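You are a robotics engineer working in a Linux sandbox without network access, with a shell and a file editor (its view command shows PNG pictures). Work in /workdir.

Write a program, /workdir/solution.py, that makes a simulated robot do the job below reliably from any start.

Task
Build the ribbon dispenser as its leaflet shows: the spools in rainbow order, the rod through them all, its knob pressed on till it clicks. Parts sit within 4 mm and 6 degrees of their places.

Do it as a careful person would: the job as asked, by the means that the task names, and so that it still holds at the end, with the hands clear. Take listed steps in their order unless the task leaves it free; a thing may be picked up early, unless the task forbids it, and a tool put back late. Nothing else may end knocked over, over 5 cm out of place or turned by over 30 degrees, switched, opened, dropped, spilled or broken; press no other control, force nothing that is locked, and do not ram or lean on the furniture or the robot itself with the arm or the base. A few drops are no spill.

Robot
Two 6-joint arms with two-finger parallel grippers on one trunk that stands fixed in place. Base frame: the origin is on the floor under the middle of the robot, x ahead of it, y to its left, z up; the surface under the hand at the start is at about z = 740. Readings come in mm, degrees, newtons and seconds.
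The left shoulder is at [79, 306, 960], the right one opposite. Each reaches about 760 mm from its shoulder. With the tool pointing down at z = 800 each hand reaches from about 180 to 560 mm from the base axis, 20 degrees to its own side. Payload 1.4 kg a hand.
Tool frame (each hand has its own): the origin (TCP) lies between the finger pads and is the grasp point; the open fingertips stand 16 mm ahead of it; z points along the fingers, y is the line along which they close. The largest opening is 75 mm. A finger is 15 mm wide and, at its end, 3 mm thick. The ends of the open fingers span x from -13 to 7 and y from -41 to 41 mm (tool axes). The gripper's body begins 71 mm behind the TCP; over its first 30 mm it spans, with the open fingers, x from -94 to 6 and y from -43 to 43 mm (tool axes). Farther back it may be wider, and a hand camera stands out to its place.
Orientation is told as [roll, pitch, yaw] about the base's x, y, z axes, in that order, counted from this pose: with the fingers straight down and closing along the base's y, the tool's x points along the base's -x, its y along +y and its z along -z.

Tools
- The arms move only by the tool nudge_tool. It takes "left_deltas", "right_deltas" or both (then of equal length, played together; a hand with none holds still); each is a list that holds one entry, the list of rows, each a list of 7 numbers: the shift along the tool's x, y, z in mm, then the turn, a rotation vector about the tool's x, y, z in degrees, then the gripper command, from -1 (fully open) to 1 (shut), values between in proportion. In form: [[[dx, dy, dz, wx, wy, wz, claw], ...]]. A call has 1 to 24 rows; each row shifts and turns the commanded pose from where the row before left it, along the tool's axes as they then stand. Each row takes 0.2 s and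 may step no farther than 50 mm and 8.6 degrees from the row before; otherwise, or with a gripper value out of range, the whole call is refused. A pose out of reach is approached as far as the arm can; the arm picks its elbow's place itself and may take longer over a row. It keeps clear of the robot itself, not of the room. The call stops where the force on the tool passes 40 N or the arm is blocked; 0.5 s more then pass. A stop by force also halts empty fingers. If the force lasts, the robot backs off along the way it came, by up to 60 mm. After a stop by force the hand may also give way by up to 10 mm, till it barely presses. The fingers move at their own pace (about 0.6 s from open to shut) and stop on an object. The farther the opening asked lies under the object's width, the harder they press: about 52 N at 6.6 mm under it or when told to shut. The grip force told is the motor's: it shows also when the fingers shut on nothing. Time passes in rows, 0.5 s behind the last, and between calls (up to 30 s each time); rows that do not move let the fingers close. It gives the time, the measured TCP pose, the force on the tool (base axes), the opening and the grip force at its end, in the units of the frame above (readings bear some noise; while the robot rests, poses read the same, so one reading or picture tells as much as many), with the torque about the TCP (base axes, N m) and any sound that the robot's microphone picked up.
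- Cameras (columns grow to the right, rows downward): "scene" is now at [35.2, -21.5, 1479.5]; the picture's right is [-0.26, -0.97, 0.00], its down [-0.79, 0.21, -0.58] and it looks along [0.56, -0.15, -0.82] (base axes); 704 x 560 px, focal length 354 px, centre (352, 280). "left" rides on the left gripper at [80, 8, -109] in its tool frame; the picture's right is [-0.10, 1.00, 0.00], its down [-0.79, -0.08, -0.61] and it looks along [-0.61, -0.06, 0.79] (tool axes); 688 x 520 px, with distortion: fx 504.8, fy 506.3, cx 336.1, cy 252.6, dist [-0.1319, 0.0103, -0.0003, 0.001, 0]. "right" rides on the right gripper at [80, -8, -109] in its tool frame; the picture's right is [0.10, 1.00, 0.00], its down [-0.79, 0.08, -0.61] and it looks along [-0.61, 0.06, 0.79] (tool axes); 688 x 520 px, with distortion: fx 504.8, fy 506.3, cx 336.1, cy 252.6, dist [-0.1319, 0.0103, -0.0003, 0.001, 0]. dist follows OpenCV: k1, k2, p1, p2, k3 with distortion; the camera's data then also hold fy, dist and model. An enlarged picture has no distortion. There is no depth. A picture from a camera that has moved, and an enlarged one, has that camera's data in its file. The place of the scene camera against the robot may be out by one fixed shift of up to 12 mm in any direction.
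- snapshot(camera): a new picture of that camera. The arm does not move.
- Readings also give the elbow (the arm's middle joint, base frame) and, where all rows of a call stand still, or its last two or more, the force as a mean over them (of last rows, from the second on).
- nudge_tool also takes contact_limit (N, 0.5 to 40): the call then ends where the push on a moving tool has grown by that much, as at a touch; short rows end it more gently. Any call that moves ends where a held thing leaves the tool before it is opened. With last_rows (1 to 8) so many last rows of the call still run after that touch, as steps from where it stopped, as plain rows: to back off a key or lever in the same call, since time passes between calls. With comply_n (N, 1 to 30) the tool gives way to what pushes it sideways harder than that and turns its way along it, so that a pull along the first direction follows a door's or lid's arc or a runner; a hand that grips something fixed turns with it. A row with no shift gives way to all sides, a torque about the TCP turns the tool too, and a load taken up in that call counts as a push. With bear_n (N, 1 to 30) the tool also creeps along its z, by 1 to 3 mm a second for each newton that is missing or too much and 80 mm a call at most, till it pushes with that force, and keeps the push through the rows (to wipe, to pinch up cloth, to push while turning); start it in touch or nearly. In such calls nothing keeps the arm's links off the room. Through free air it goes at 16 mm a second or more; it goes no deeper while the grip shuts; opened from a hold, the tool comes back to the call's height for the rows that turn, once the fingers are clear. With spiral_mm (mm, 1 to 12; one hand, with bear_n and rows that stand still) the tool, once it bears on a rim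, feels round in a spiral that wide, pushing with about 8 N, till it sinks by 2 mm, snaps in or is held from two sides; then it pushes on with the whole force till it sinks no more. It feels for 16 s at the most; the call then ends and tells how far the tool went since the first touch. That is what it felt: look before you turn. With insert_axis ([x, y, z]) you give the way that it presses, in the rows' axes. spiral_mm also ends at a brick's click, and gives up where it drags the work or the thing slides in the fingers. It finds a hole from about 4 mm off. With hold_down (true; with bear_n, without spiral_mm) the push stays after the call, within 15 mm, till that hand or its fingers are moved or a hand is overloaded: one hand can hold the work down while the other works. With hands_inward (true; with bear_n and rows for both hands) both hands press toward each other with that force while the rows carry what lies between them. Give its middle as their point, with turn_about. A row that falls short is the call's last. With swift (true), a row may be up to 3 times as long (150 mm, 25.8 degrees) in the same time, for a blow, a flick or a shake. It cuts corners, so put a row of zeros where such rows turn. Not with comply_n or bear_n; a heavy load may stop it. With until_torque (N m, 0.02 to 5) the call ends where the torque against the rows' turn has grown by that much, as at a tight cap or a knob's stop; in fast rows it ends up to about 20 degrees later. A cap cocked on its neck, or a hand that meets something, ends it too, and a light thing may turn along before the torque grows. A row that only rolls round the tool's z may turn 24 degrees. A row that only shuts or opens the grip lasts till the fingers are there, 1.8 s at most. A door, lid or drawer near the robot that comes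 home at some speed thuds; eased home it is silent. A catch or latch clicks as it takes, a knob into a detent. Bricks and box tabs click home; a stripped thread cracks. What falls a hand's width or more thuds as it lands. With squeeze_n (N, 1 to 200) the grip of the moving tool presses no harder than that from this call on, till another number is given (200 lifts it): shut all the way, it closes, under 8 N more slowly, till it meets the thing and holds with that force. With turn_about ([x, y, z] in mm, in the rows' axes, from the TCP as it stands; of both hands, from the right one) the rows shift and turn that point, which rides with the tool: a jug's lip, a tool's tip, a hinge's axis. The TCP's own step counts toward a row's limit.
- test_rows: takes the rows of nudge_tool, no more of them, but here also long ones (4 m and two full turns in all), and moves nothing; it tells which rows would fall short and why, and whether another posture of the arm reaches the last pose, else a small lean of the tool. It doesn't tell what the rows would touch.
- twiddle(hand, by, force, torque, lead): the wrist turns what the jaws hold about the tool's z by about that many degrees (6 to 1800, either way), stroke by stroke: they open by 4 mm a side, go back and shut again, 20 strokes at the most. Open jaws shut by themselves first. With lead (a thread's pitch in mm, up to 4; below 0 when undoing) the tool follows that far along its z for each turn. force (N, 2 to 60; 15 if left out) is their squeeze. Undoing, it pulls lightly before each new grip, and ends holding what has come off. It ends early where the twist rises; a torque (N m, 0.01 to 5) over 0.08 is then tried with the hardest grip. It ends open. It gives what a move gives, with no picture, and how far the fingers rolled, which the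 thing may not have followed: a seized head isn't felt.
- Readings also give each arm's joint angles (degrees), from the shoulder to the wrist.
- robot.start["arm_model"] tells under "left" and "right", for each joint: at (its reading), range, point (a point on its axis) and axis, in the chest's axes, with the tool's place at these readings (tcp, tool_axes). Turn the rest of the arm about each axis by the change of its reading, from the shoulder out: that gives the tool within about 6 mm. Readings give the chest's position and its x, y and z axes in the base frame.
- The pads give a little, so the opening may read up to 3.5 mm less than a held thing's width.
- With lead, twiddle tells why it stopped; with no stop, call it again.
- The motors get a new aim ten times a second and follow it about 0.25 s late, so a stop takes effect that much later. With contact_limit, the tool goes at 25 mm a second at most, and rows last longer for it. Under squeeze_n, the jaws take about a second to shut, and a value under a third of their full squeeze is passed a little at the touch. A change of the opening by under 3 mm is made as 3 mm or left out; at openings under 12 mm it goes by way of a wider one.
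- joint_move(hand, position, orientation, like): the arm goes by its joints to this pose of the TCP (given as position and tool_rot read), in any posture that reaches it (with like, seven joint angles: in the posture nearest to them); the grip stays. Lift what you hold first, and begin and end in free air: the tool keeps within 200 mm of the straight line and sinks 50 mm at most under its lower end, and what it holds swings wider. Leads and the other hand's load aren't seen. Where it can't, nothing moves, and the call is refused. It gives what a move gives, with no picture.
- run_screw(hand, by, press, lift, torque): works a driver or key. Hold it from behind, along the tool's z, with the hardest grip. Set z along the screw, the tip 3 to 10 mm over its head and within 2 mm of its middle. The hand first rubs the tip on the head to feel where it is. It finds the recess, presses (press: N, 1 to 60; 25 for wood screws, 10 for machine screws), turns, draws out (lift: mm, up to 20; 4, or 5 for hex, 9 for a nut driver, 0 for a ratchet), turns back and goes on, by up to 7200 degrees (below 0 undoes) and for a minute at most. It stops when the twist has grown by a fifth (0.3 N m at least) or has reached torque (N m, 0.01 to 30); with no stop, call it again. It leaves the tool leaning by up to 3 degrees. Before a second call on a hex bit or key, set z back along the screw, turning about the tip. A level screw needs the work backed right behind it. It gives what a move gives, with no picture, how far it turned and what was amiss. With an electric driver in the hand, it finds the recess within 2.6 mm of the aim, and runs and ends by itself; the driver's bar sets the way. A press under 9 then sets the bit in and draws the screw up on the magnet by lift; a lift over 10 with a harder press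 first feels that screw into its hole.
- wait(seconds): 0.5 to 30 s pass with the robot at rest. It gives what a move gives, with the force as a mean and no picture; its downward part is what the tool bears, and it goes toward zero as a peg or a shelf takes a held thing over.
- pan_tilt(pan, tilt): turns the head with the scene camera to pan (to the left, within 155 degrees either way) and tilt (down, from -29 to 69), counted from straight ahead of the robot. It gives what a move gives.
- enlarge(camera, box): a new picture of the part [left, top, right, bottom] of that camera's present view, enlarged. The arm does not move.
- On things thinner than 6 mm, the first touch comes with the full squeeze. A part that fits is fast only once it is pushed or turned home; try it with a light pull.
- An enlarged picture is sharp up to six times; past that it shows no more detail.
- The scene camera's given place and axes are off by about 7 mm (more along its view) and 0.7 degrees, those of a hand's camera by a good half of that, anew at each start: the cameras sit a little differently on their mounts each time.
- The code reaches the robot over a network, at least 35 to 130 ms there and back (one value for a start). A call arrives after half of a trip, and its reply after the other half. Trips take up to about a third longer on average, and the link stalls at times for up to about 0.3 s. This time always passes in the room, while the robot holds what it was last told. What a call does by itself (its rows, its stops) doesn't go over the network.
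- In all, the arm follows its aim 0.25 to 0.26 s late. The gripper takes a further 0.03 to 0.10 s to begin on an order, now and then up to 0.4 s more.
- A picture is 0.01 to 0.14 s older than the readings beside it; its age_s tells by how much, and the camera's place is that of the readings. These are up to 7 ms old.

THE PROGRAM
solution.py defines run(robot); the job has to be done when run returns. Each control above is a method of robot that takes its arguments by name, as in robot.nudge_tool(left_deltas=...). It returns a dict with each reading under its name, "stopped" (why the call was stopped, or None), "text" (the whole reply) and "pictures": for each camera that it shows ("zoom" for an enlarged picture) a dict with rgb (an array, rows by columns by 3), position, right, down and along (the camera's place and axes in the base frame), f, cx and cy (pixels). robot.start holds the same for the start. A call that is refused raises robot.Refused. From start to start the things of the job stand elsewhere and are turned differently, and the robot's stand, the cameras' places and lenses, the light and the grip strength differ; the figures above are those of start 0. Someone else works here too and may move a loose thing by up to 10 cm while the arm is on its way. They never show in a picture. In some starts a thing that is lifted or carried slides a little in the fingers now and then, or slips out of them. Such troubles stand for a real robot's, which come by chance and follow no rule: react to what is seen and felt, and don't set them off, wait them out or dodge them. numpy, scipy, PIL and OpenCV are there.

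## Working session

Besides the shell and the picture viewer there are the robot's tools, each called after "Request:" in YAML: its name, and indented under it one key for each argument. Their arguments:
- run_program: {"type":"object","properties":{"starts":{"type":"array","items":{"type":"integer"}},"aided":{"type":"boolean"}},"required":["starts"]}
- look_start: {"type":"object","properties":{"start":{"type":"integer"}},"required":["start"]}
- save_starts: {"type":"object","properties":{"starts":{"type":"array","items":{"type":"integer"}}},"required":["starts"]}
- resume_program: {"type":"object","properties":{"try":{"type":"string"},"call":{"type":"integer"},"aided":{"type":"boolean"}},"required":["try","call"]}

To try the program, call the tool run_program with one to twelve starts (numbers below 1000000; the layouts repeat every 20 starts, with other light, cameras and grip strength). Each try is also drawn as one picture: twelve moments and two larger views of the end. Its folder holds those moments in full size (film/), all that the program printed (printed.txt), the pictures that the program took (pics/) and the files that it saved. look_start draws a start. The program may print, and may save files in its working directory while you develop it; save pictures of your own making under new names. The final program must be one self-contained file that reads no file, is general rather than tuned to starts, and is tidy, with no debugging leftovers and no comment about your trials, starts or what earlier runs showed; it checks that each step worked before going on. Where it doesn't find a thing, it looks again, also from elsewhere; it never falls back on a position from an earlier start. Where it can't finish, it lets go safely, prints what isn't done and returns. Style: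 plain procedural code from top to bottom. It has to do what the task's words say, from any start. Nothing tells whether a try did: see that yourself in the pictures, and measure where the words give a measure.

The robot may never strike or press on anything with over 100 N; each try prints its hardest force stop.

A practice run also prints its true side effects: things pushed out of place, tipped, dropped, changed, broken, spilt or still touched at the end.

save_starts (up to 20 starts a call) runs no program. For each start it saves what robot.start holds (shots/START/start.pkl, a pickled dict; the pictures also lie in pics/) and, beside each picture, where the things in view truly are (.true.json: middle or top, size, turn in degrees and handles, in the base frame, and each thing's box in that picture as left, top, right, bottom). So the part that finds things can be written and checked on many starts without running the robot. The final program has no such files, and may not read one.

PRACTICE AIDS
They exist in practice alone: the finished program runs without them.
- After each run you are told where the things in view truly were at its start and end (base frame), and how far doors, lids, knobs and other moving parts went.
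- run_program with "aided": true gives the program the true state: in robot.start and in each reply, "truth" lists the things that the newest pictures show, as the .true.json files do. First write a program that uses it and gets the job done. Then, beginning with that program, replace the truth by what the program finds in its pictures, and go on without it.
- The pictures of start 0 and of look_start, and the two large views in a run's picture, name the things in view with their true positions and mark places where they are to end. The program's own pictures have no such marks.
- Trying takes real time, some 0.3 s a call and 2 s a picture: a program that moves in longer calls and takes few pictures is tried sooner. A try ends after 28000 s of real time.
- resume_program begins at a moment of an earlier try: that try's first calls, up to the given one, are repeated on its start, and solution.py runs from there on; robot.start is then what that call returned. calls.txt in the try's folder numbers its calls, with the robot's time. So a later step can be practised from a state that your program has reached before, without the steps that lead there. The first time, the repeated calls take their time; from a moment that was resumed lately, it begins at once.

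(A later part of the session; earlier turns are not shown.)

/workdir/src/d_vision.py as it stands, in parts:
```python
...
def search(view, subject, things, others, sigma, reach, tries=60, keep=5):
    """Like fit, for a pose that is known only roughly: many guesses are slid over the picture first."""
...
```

View /tmp/a.jpg

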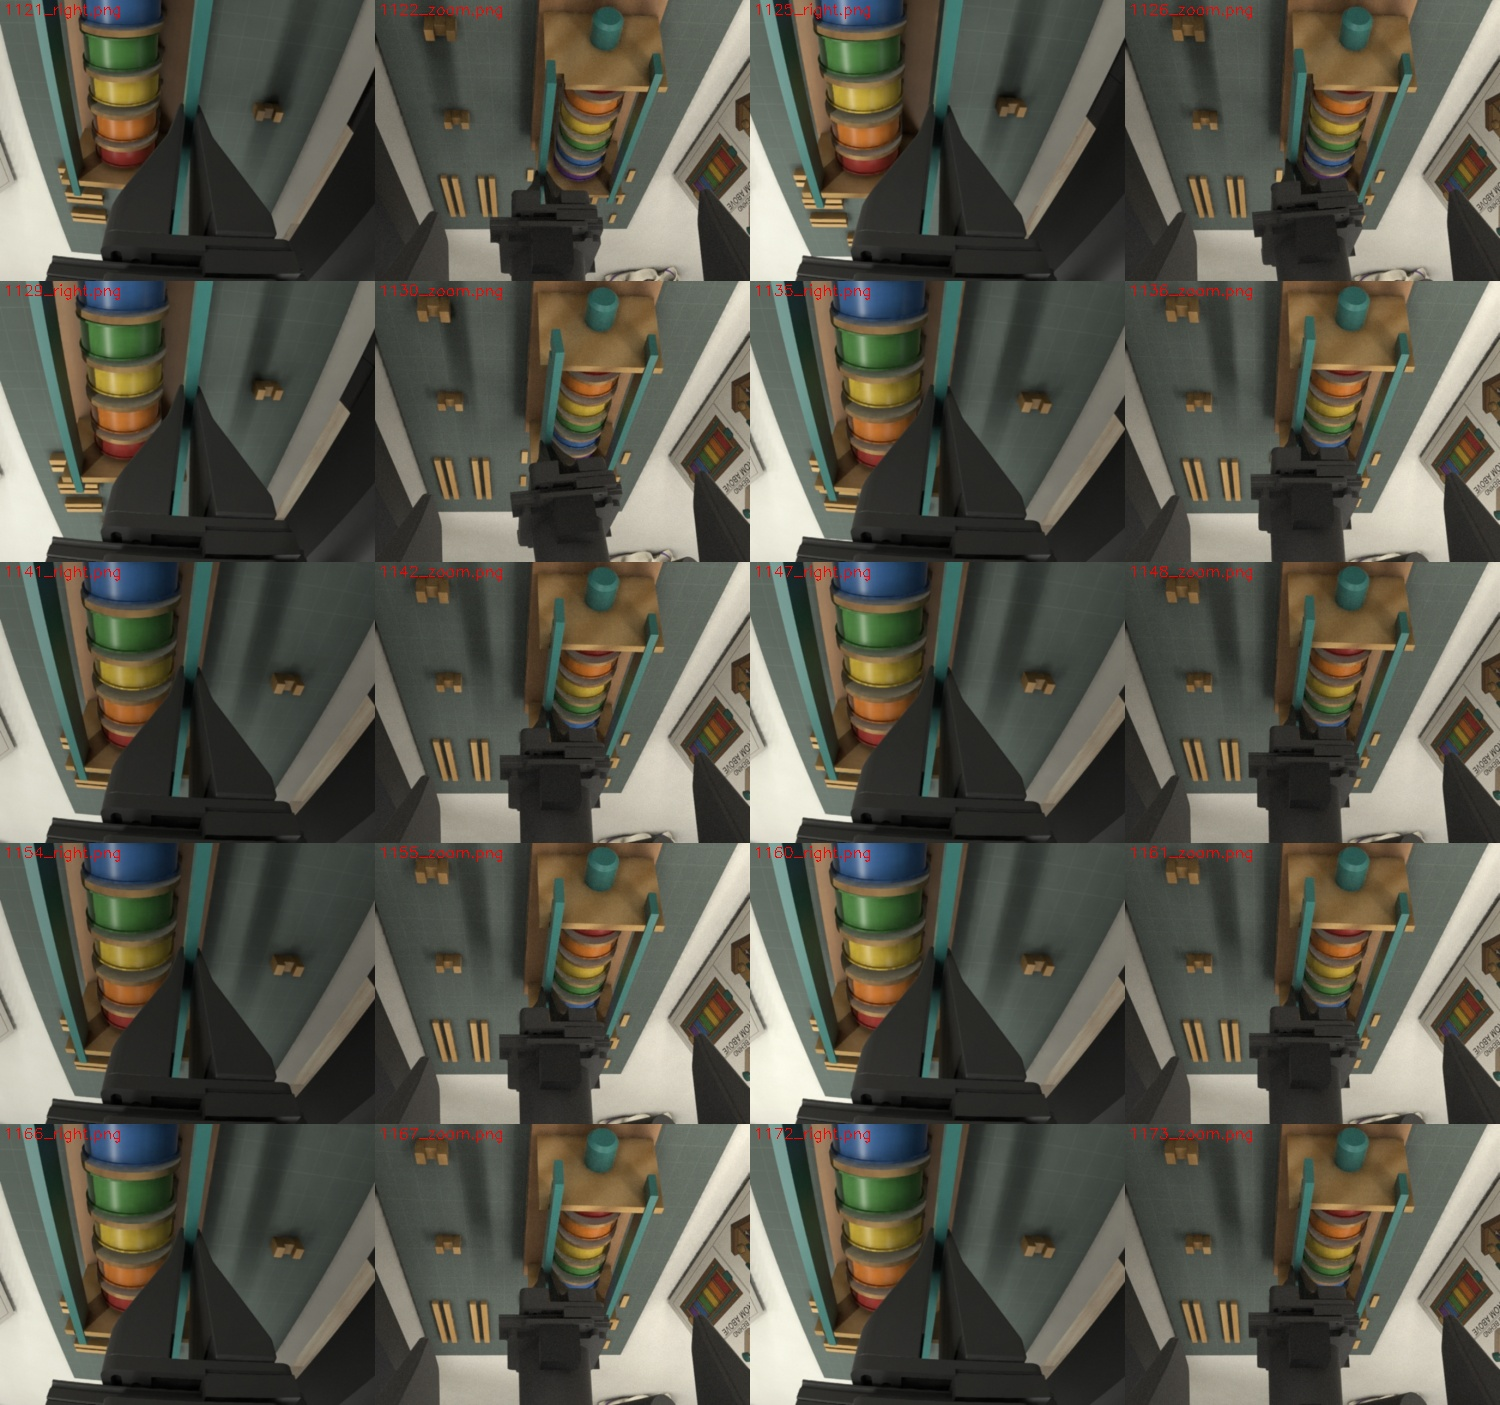

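```bash
cd /workdir; python3 - <<'E'
import glob,re,numpy as np
tot=0;n=0
for f in sorted(glob.glob('runs/0[123]*/log.txt')):
    run=f.split('/')[1]
    if int(run[:3]) not in (19,20,24,25,31): continue
    L=open(f).read().splitlines();ev=[];first=False;what='';takes=0
    for l in L:
        m=re.search(r'take (\w+) (\w+) (\w+)',l)
        if m: first=True;what=m[3];takes+=1
        m=re.search(r'look held (\d) q([\d.]+).*slid \[([^\]]*)\]',l)
        if m and first:
            first=False;v=np.array(m[3].split(),float)
            if np.hypot(v[0],v[2])>4.5 or abs(v[4])>5: ev.append(f'{what}({v[0]:.0f},{v[2]:.0f},{v[4]:.0f})')
    tot+=takes;n+=1
    if ev: print(run,takes,' '.join(ev))
print(n,tot)
E
```

```text
019_start46 17 rail(-2,-7,3) rail(-0,-5,2)
020_start25 20 divider(3,4,1)
020_start28 21 spool(4,4,1)
020_start64 7 divider(2,-4,0)
024_start27 17 knob(-2,2,5)
024_start33 17 divider(2,5,-0)
024_start39 18 plate(1,7,-3)
024_start58 20 plate(-14,19,-2) rail(-11,6,3)
024_start61 17 divider(2,5,-1)
024_start74 10 plate(1,5,-2)
024_start76 17 divider(5,-2,-0) rail(-5,3,0) rail(-4,3,1)
025_start101 17 rail(-2,7,-2)
025_start102 17 divider(4,5,-1)
025_start109 17 spool(3,8,-2)
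025_start134 18 divider(5,3,2) rail(4,3,-0)
031_start140 18 plate(2,6,-2) spool(2,6,-4)
031_start145 17 spool(4,-2,-2)
031_start151 17 divider(4,-3,0)
031_start152 17 rail(-2,5,-0)
54 912
```

```bash
cd /workdir; for r in 158 151; do echo "=== $r"; awk '/== step 15/{p=1} p' runs/031_start$r/log.txt | grep -v "view \|WHY" | sed 's/look held/h/; s/look free/f/; s/ m\[[^]]*\]//; s/  */ /g' | cut -c1-135 | head -62; done
```

```text
=== 158
== step 15 at call 747 clock 797.2 real 1415
 #747 take right teal rail cost 1.0 [-159 -265 25 -90 -8 -0] -> [37 0 97 90 0 0]
 #752 f 1 q0.75 at [-159.7 -264.5 0.6 -0.1 -1.1 -0.3] tool [6.7 0.3 76.6] w20.5 F[-1 0 2]
 #755 f 1 q0.85 at [-159.7 -264.0 1.3 0.1 -1.7 -0.1] tool [2.9 -1.0 50.3] w20.5 F[2 1 2]
 #758 f 1 q0.84 at [-159.9 -263.1 1.8 0.7 -1.8 -0.0] tool [1.4 -1.6 24.9] w20.5 F[1 1 0]
 #768 h 1 q0.96 at [33.5 1.9 109.8 0.9 -0.5 -0.8] slid [-1.1 -0.0 0.7 0.2 -0.6 -0.0] w4.8 F[-2 -2 -1]
 #772 h 1 q0.93 at [37.1 3.2 97.9 -0.4 -5.8 0.2] slid [-0.1 -0.1 -0.8 0.1 0.4 -0.1] w4.8 F[-1 0 0]
 #776 h 1 q0.95 at [38.6 0.2 95.1 0.0 -5.9 0.1] slid [-0.1 -0.1 0.1 -0.0 -0.0 -0.1] w4.8 F[1 0 -0]
 #782 h 1 q0.96 at [36.3 -0.5 77.8 0.5 -0.7 -0.0] slid [0.1 -0.0 0.5 0.2 -0.3 -0.1] w4.8 F[-1 -1 0]
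 #788 h 1 q0.94 at [37.2 -3.6 73.4 0.1 -0.4 0.2] slid [0.2 0.0 0.3 0.2 0.4 -0.1] w4.8 F[-5 -4 2]
 #792 h 1 q0.95 at [37.3 -0.7 72.6 -0.1 -0.6 0.1] slid [-0.1 0.0 -0.3 0.2 -0.3 -0.1] w4.8 F[3 2 4]
 #801 f 1 q0.86 at [36.7 0.5 72.4 -0.1 -0.4 -0.1] tool [-0.6 -3.3 65.6] w15.0 F[-2 -0 -2]
== step 16 at call 801 clock 852.0 real 1506
 #804 LOOKROUND ('rail', 'teal')
 #830 f 0 q0.37 at [-37.0 0.0 72.0 0.0 0.0 0.0] tool [-116.0 592.9 199.2] w74.6 F[-1 -1 0]
 #830 f 0 q0.37 at [-37.0 0.0 72.0 0.0 0.0 0.0] tool [-116.0 592.9 199.2] w74.6 F[-1 -1 0]
missing [('rail', 'teal')]
missing []
 #837 take right teal rail cost 4.5 [-184 -325 24 88 20 -0] -> [-37 0 97 90 0 0]
 #839 SHORT right[189 -392 875 88 22 -1]->[188 -394 823 88 22 -1]
 #844 f 1 q0.90 at [-187.2 -324.4 0.4 -0.1 0.2 -2.2] tool [5.6 0.9 75.3] w19.8 F[-0 -0 -0]
 #847 f 1 q0.86 at [-186.9 -325.7 1.1 0.1 0.4 -2.2] tool [4.0 1.7 49.3] w19.8 F[-1 1 3]
 #850 f 1 q0.88 at [-186.8 -326.4 1.7 0.1 0.5 -2.1] tool [3.1 0.4 49.0] w19.8 F[-0 1 2]
 #853 f 1 q0.90 at [-186.6 -326.7 1.8 0.1 0.8 -2.2] tool [2.6 0.6 22.3] w19.8 F[0 0 1]
 #856 f 1 q0.89 at [-186.5 -327.0 1.9 0.1 0.8 -2.2] tool [2.6 0.7 22.2] w19.8 F[-0 1 0]
 #859 f 1 q0.89 at [-186.5 -327.2 2.0 0.1 0.8 -2.2] tool [4.2 -0.8 23.2] w19.8 F[-1 0 -0]
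 #867 h 1 q0.90 at [-41.7 1.3 110.5 -0.7 0.4 -0.2] slid [-1.5 0.0 1.0 0.1 0.7 -0.2] w4.8 F[-1 -2 -0]
 #871 h 1 q0.91 at [-40.4 1.4 97.7 0.1 5.8 0.1] slid [0.0 0.1 1.1 0.1 -0.5 -0.2] w4.8 F[-1 1 -0]
 #875 h 1 q0.91 at [-40.0 -0.0 95.1 0.0 5.9 0.2] slid [-0.0 0.1 -0.2 0.1 0.1 -0.1] w4.8 F[-2 -2 1]
 #881 h 1 q0.84 at [-31.5 -2.5 82.5 -0.5 -0.8 -0.1] slid [-0.9 -0.0 -1.1 0.0 0.2 -0.2] w4.8 F[5 4 2]
 #889 h 1 q0.91 at [-35.3 -5.0 80.9 -1.2 -0.2 0.3] slid [0.1 0.0 0.2 0.1 0.1 -0.2] w4.8 F[-2 -1 6]
 #895 h 1 q0.90 at [-35.6 -3.4 77.8 -3.2 -0.5 0.2] slid [-0.2 0.0 -0.0 0.1 0.7 -0.3] w4.8 F[2 2 4]
 #901 h 1 q0.91 at [-35.2 -3.2 78.7 -2.9 -0.6 -0.0] slid [-0.6 -0.0 -0.5 0.0 0.6 -0.2] w4.8 F[0 2 6]
 #907 h 1 q0.92 at [-36.0 -2.6 77.9 -3.4 -0.9 0.0] slid [-0.1 -0.0 -0.1 0.0 1.1 -0.2] w4.8 F[1 2 4]
 #913 h 1 q0.90 at [-35.4 -3.0 78.4 -2.9 -0.5 -0.2] slid [-0.3 -0.0 -0.1 0.1 0.8 -0.2] w4.8 F[-0 1 5]
 #919 h 1 q0.90 at [-34.9 -3.0 79.3 -2.7 -0.6 -0.2] slid [-0.5 -0.1 -0.4 0.0 0.8 -0.2] w4.8 F[-1 -0 5]
 #925 h 1 q0.90 at [-35.6 -2.3 79.0 -3.0 -0.6 -0.2] slid [-0.5 -0.1 -0.4 -0.0 0.9 -0.2] w4.8 F[1 2 6]
 #931 h 1 q0.91 at [-36.2 -2.2 78.0 -3.3 -0.9 -0.1] slid [0.3 -0.0 0.4 0.0 0.9 -0.2] w4.8 F[1 3 5]
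 #937 h 1 q0.91 at [-35.7 -2.8 79.2 -2.9 -0.4 -0.3] slid [-0.3 -0.1 -0.3 0.0 0.8 -0.2] w4.8 F[1 2 5]
 #941 h 1 q0.92 at [-41.0 -0.3 97.3 -0.2 6.2 -0.7] slid [-1.5 -0.2 -1.0 -0.1 0.2 -0.1] w4.8 F[0 2 1]
 #945 h 1 q0.92 at [-39.0 -1.0 94.1 -0.0 6.2 -0.2] slid [0.7 -0.1 0.6 -0.1 -0.0 -0.2] w4.8 F[-4 -2 1]
 #951 h 1 q0.88 at [-36.8 -4.4 84.4 -1.0 0.4 -0.2] slid [0.4 -0.1 -0.7 0.0 0.5 -0.1] w4.8 F[1 1 4]
 #957 h 1 q0.92 at [-36.9 2.1 73.5 -0.4 0.2 0.1] slid [0.0 -0.1 1.0 -0.0 -0.6 -0.2] w4.8 F[1 2 4]
 #961 h 1 q0.91 at [-36.9 -2.1 73.7 -0.2 -0.5 -0.1] slid [-0.2 -0.1 -0.1 -0.0 0.0 -0.2] w4.8 F[-0 -1 4]
 #965 h 1 q0.92 at [-36.9 -2.1 73.5 -0.2 -0.5 -0.1] slid [0.0 -0.1 0.0 -0.0 -0.0 -0.2] w4.8 F[-1 0 5]
 #969 h 1 q0.91 at [-36.7 -1.2 73.8 -0.1 -0.5 -0.0] slid [-0.4 -0.1 -0.4 -0.1 -0.0 -0.1] w4.8 F[-1 -0 5]
 #978 f 1 q0.82 at [-36.4 0.2 74.2 -1.0 -0.2 0.1] tool [-2.5 -10.1 61.6] w15.0 F[3 2 -2]
== step 17 at call 978 clock 1093.4 real 1961
 #1002 f 1 q0.86 at [0.4 -91.0 8.3 0.1 -0.1 0.1] tool [-151.4 684.2 262.4] w74.6 F[-1 -2 -1]
 #1002 f 1 q0.84 at [0.6 90.8 7.9 -0.0 -0.2 0.1] tool [-150.6 502.0 264.5] w74.6 F[-1 -2 -1]
 #1002 f 1 q0.81 at [-0.1 -60.3 8.2 -0.0 0.6 -0.0] tool [-155.0 652.6 262.4] w74.6 F[-1 -2 -1]
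 #1002 f 1 q0.79 at [-0.8 -30.9 8.1 -0.4 0.4 -0.2] tool [-155.2 621.4 266.2] w74.6 F[-1 -2 -1]
 #1002 f 1 q0.79 at [-0.8 -0.7 8.1 -0.3 0.5 -0.6] tool [-159.2 590.6 265.0] w74.6 F[-1 -2 -1]
 #1002 f 1 q0.83 at [-0.6 29.8 8.0 -0.1 0.5 -0.1] tool [-154.8 561.9 263.6] w74.6 F[-1 -2 -1]
 #1002 f 1 q0.87 at [-0.3 59.4 7.9 -0.2 0.2 -0.2] tool [-154.8 531.5 265.5] w74.6 F[-1 -2 -1]
 #1002 f 1 q0.71 at [-1.1 74.6 47.5 -0.1 -0.0 0.4] tool [-147.3 518.5 225.4] w74.6 F[-1 -2 -1]
 #1002 f 1 q0.74 at [0.8 46.1 47.7 0.8 -0.0 0.9] tool [-144.3 552.0 216.0] w74.6 F[-1 -2 -1]
 #1002 f 1 q0.70 at [-0.6 12.8 47.7 -0.2 -0.0 -0.3] tool [-154.0 578.4 226.0] w74.6 F[-1 -2 -1]
 #1002 f 1 q0.74 at [1.0 -15.2 48.6 0.9 0.0 1.6] tool [-135.7 615.5 213.1] w74.6 F[-1 -2 -1]
 #1002 f 1 q0.73 at [0.5 -44.6 48.8 0.9 0.0 1.2] tool [-138.8 643.8 212.9] w74.6 F[-1 -2 -1]
 #1002 f 1 q0.74 at [0.4 -76.4 48.1 -2.5 0.0 -0.5] tool [-157.7 657.5 252.3] w74.6 F[-1 -2 -1]
 #1002 f 1 q0.78 at [0.1 -3.8 48.0 0.1 0.0 0.0] tool [-151.9 596.8 222.9] w74.6 F[-1 -2 -1]
=== 151
== step 15 at call 791 clock 818.9 real 1450
 #791 take left teal rail cost 4.9 [-192 -226 25 -90 0 -50] -> [37 25 97 -90 0 -50]
 #798 f 1 q0.91 at [-191.8 -251.3 0.4 0.2 0.2 0.4] tool [1.8 24.4 77.9] w19.8 F[0 0 -0]
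 #801 f 1 q0.97 at [-191.8 -251.3 0.3 0.1 0.2 0.4] tool [1.4 27.7 50.0] w19.8 F[-4 5 0]
 #804 f 1 q0.97 at [-191.5 -251.4 0.1 0.2 0.2 0.4] tool [-1.2 23.6 51.9] w19.8 F[-2 4 2]
 #807 f 1 q0.97 at [-191.6 -251.6 0.3 0.1 0.2 0.4] tool [0.8 25.9 49.3] w19.8 F[-0 2 2]
 #810 f 1 q0.95 at [-191.9 -251.0 0.0 -0.1 -0.0 0.4] tool [-0.8 25.7 23.8] w19.8 F[-0 -0 0]
 #820 h 1 q0.93 at [32.8 -1.4 110.3 0.7 -0.9 -0.0] slid [-0.4 -0.1 1.0 -0.4 0.5 0.4] w4.9 F[-3 1 -1]
 #824 h 1 q0.88 at [36.1 3.2 95.2 0.1 -5.5 -0.1] slid [0.0 -0.1 -0.2 -0.4 -0.0 0.4] w4.9 F[-2 0 0]
 #828 h 1 q0.88 at [37.7 1.4 97.5 -0.0 -5.8 -0.2] slid [-0.0 -0.1 0.2 -0.4 0.0 0.4] w4.9 F[1 1 0]
 #832 h 1 q0.86 at [39.8 0.3 97.9 -0.3 -6.0 0.2] slid [-0.0 -0.0 0.1 -0.4 0.0 0.2] w4.9 F[0 -1 -0]
 #836 h 1 q0.89 at [38.1 -0.0 91.8 0.2 -5.8 -0.4] slid [0.2 -0.1 -0.1 -0.3 0.1 0.3] w4.9 F[2 -1 -0]
 #840 h 1 q0.89 at [37.6 0.4 95.0 -0.4 -5.7 -0.2] slid [-0.0 -0.1 -0.1 -0.3 -0.1 0.3] w4.9 F[2 0 0]
 #846 h 1 q0.93 at [37.2 -3.2 81.8 0.2 -0.9 -0.3] slid [-0.0 -0.2 0.4 -0.3 0.1 0.3] w4.9 F[6 -1 2]
 #852 h 1 q0.90 at [38.5 -1.8 82.5 -0.6 -0.3 -0.4] slid [-0.1 -0.2 -0.0 -0.3 -0.0 0.3] w4.9 F[6 -1 1]
 #858 h 1 q0.87 at [38.6 -5.4 82.0 -0.5 -1.1 -0.4] slid [0.1 -0.3 0.2 -0.3 0.2 0.4] w4.9 F[-4 1 2]
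 #864 h 1 q0.91 at [38.8 -6.8 82.1 -0.2 -0.8 -0.1] slid [-0.0 -0.2 -0.4 -0.2 -0.1 0.3] w4.9 F[-3 1 2]
 #870 h 1 q0.91 at [38.5 -9.3 82.4 -0.8 -0.9 -0.3] slid [-0.3 -0.1 -0.1 -0.2 -0.1 0.2] w4.9 F[2 -1 2]
 #876 h 1 q0.91 at [37.8 -11.0 84.0 -1.9 -0.8 -0.3] slid [-0.3 0.1 -0.6 -0.2 -0.2 0.0] w4.9 F[2 -1 3]
 #882 h 1 q0.94 at [37.6 -2.4 83.4 -1.3 0.6 0.1] slid [-0.0 0.0 0.3 -0.2 0.1 0.1] w4.9 F[8 -2 2]
 #888 h 1 q0.91 at [38.5 -8.1 82.7 -0.9 -0.6 -0.1] slid [0.3 -0.1 -1.0 -0.2 -0.0 0.3] w4.9 F[3 -1 2]
 #894 h 1 q0.90 at [39.7 -3.4 82.7 -0.8 0.2 0.5] slid [0.0 -0.2 0.3 -0.3 0.1 0.5] w4.9 F[2 0 2]
 #900 h 1 q0.87 at [38.1 -5.1 81.2 -0.1 0.4 -0.2] slid [-0.0 -0.3 1.6 -0.3 0.5 0.4] w4.9 F[1 -0 3]
 #904 h 1 q0.87 at [39.5 -3.9 101.3 1.1 -6.5 0.1] slid [0.4 -0.4 -0.4 -0.3 0.2 0.6] w4.9 F[-5 2 0]
 #908 h 1 q0.90 at [39.0 0.9 95.3 -0.4 -5.3 0.1] slid [-0.2 -0.1 -0.7 -0.3 -0.3 0.3] w4.9 F[-4 1 0]
 #914 h 1 q0.79 at [38.0 -3.8 81.1 0.1 -0.4 -0.6] slid [0.2 -0.5 1.1 -0.3 0.4 0.6] w4.9 F[-11 4 -0]
 #920 h 1 q0.90 at [38.7 -1.1 82.5 -1.0 -0.9 0.1] slid [-0.3 -0.2 -0.9 -0.2 -0.4 0.3] w4.9 F[-3 1 2]
 #926 h 1 q0.90 at [37.0 -2.4 72.1 -0.3 -0.3 0.1] slid [-0.3 -0.3 1.0 -0.2 0.2 0.3] w4.9 F[2 -1 1]
 #930 h 1 q0.92 at [37.5 -2.5 71.9 -0.2 -0.2 -0.3] slid [-0.2 -0.4 -0.5 -0.1 -0.2 0.3] w4.9 F[-4 3 2]
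 #934 h 1 q0.91 at [38.1 0.3 71.7 -0.2 -0.3 -0.2] slid [0.1 -0.3 -0.5 -0.2 -0.1 0.3] w4.9 F[3 -1 1]
 #943 f 1 q0.89 at [37.1 0.5 71.7 -0.2 -1.0 -0.3] tool [3.3 25.4 67.0] w14.8 F[11 -5 0]
== step 16 at call 943 clock 1038.2 real 1872
 #943 take right teal rail cost 2.0 [-110 -265 25 -90 -0 -30] -> [-37 -0 97 90 0 -30]
 #950 f 1 q0.94 at [-110.3 -264.7 0.4 0.0 0.1 -0.0] tool [-6.1 0.5 77.1] w20.1 F[3 1 -0]
 #953 f 1 q0.96 at [-110.2 -264.5 1.0 0.3 -0.3 -0.1] tool [-3.0 -2.8 49.0] w20.1 F[-1 -1 1]
 #956 f 1 q0.95 at [-110.0 -264.1 1.7 0.6 -0.9 -0.0] tool [-2.2 -0.8 49.7] w20.1 F[0 -0 1]
 #959 f 1 q0.94 at [-109.4 -263.6 1.8 0.6 -2.9 -0.1] tool [-0.3 0.1 49.9] w20.1 F[-4 -0 1]
 #962 f 1 q0.81 at [-109.3 -263.0 1.5 0.3 -3.4 -0.1] tool [-2.4 0.6 24.5] w20.1 F[0 -1 2]
 #965 f 1 q0.90 at [-108.8 -262.7 1.2 0.0 -4.8 -0.1] tool [-1.6 0.8 24.3] w20.1 F[2 -0 2]
 #975 h 1 q0.91 at [-41.7 -1.9 111.3 -0.3 -0.7 -0.5] slid [-1.8 0.1 1.8 0.6 0.1 -0.4] w4.9 F[-2 -1 -1]
 #979 h 1 q0.91 at [-43.4 2.3 97.9 0.0 6.6 0.1] slid [-0.6 0.0 0.3 0.3 -0.0 -0.3] w4.9 F[-1 -1 0]
 #983 h 1 q0.92 at [-40.4 -0.2 93.7 0.3 5.7 -0.1] slid [0.3 0.0 -0.2 0.4 -0.0 -0.4] w4.9 F[5 2 -0]
 #989 h 1 q0.90 at [-31.8 -1.2 82.9 0.4 -0.5 0.2] slid [0.4 0.1 -0.3 0.6 -0.0 -0.4] w4.9 F[2 1 2]
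 #997 h 1 q0.87 at [-36.9 0.4 72.6 0.7 0.7 0.1] slid [0.8 0.2 0.2 0.5 -0.1 -0.4] w4.9 F[-1 -1 -0]
 #1001 h 1 q0.88 at [-36.5 0.1 72.1 0.3 0.6 -0.1] slid [-0.4 0.2 -0.1 0.5 -0.1 -0.4] w4.9 F[2 0 2]
 #1010 f 1 q0.84 at [-37.1 0.6 72.4 -0.0 -0.8 -0.1] tool [0.8 -1.8 66.4] w14.8 F[-0 0 -1]
== step 17 at call 1010 clock 1116.5 real 1951
 #1028 f 1 q0.88 at [0.0 -90.9 8.3 0.1 -0.1 -0.5] tool [-280.7 630.0 243.0] w75.0 F[-1 -1 -0]
 #1028 f 1 q0.84 at [0.3 90.9 8.3 -0.1 -0.2 -0.5] tool [-278.4 447.9 244.8] w75.0 F[-1 -1 -0]
 #1028 f 1 q0.86 at [-0.1 -60.0 8.2 -0.0 -0.1 -0.1] tool [-275.5 601.0 243.9] w75.0 F[-1 -1 -0]
 #1028 f 1 q0.86 at [-0.1 -30.2 8.2 -0.1 -0.2 -0.1] tool [-275.3 570.7 245.2] w75.0 F[-1 -1 -0]
 #1028 f 1 q0.86 at [-0.0 -0.1 8.2 0.0 -0.2 -0.0] tool [-274.8 541.3 244.1] w75.0 F[-1 -1 -0]
 #1028 f 1 q0.86 at [0.3 29.9 8.2 -0.1 -0.2 -0.2] tool [-276.6 510.1 245.0] w75.0 F[-1 -1 -0]
 #1028 f 1 q0.87 at [0.2 60.1 8.3 -0.1 -0.0 -0.1] tool [-276.2 480.7 243.7] w75.0 F[-1 -1 -0]
 #1028 f 1 q0.69 at [-0.4 74.6 46.7 -0.8 0.0 -0.5] tool [-278.9 461.4 211.4] w75.0 F[-1 -1 -0]
 #1028 f 1 q0.76 at [1.8 45.7 48.3 -0.0 -0.0 0.0] tool [-276.7 495.7 203.6] w75.0 F[-1 -1 -0]
 #1028 f 1 q0.72 at [-2.0 16.3 48.0 0.2 -0.0 0.2] tool [-271.8 526.6 201.5] w75.0 F[-1 -1 -0]
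 #1028 f 1 q0.75 at [-1.0 -14.0 47.9 0.6 -0.0 0.2] tool [-272.3 558.3 198.1] w75.0 F[-1 -1 -0]
 #1028 f 1 q0.75 at [-1.1 -43.3 47.9 0.4 -0.0 -0.1] tool [-274.9 585.9 199.1] w75.0 F[-1 -1 -0]
 #1028 f 1 q0.74 at [-0.9 -74.5 48.3 0.1 0.0 -0.0] tool [-274.8 616.0 202.3] w75.0 F[-1 -1 -0]
 #1028 f 1 q0.77 at [0.7 -4.5 46.5 -0.5 -0.0 -0.4] tool [-279.4 542.4 209.6] w75.0 F[-1 -1 -0]
 #1028 f 1 q0.79 at [-1.8 108.3 50.0 -0.5 -0.0 -0.0] tool [-273.6 431.3 205.0] w75.0 F[-1 -1 -0]
```

```bash
cd /workdir; cmp solution.py dev/solution_033.py && echo same; grep -n -i "open(\|import \|trial\|debug\|earlier\|TODO" solution.py; grep -n "#" solution.py | grep -v "# ------" | cut -c1-170 | head -50
```

```text
same
1:import re
2:from functools import lru_cache
4:import cv2
5:import numpy as np
6:from scipy.spatial import ConvexHull
7:from scipy.spatial.transform import Rotation
157:# The kit's frame has its origin on the mat under the middle of the base board, z up and y along the rod.
310:# The readings are off by: joint zeros, a shift and turn of the arm's foot and of its tool, sag, and a local rest.
758:# Tints as log(red / green) and log(green / blue), less those of the mat.
934:# The ways that a part can rest on the mat: the height of its middle, and how it is turned.
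1613:# The leaflet's steps: the part, its place on the board, and free places where it can change hands.
```

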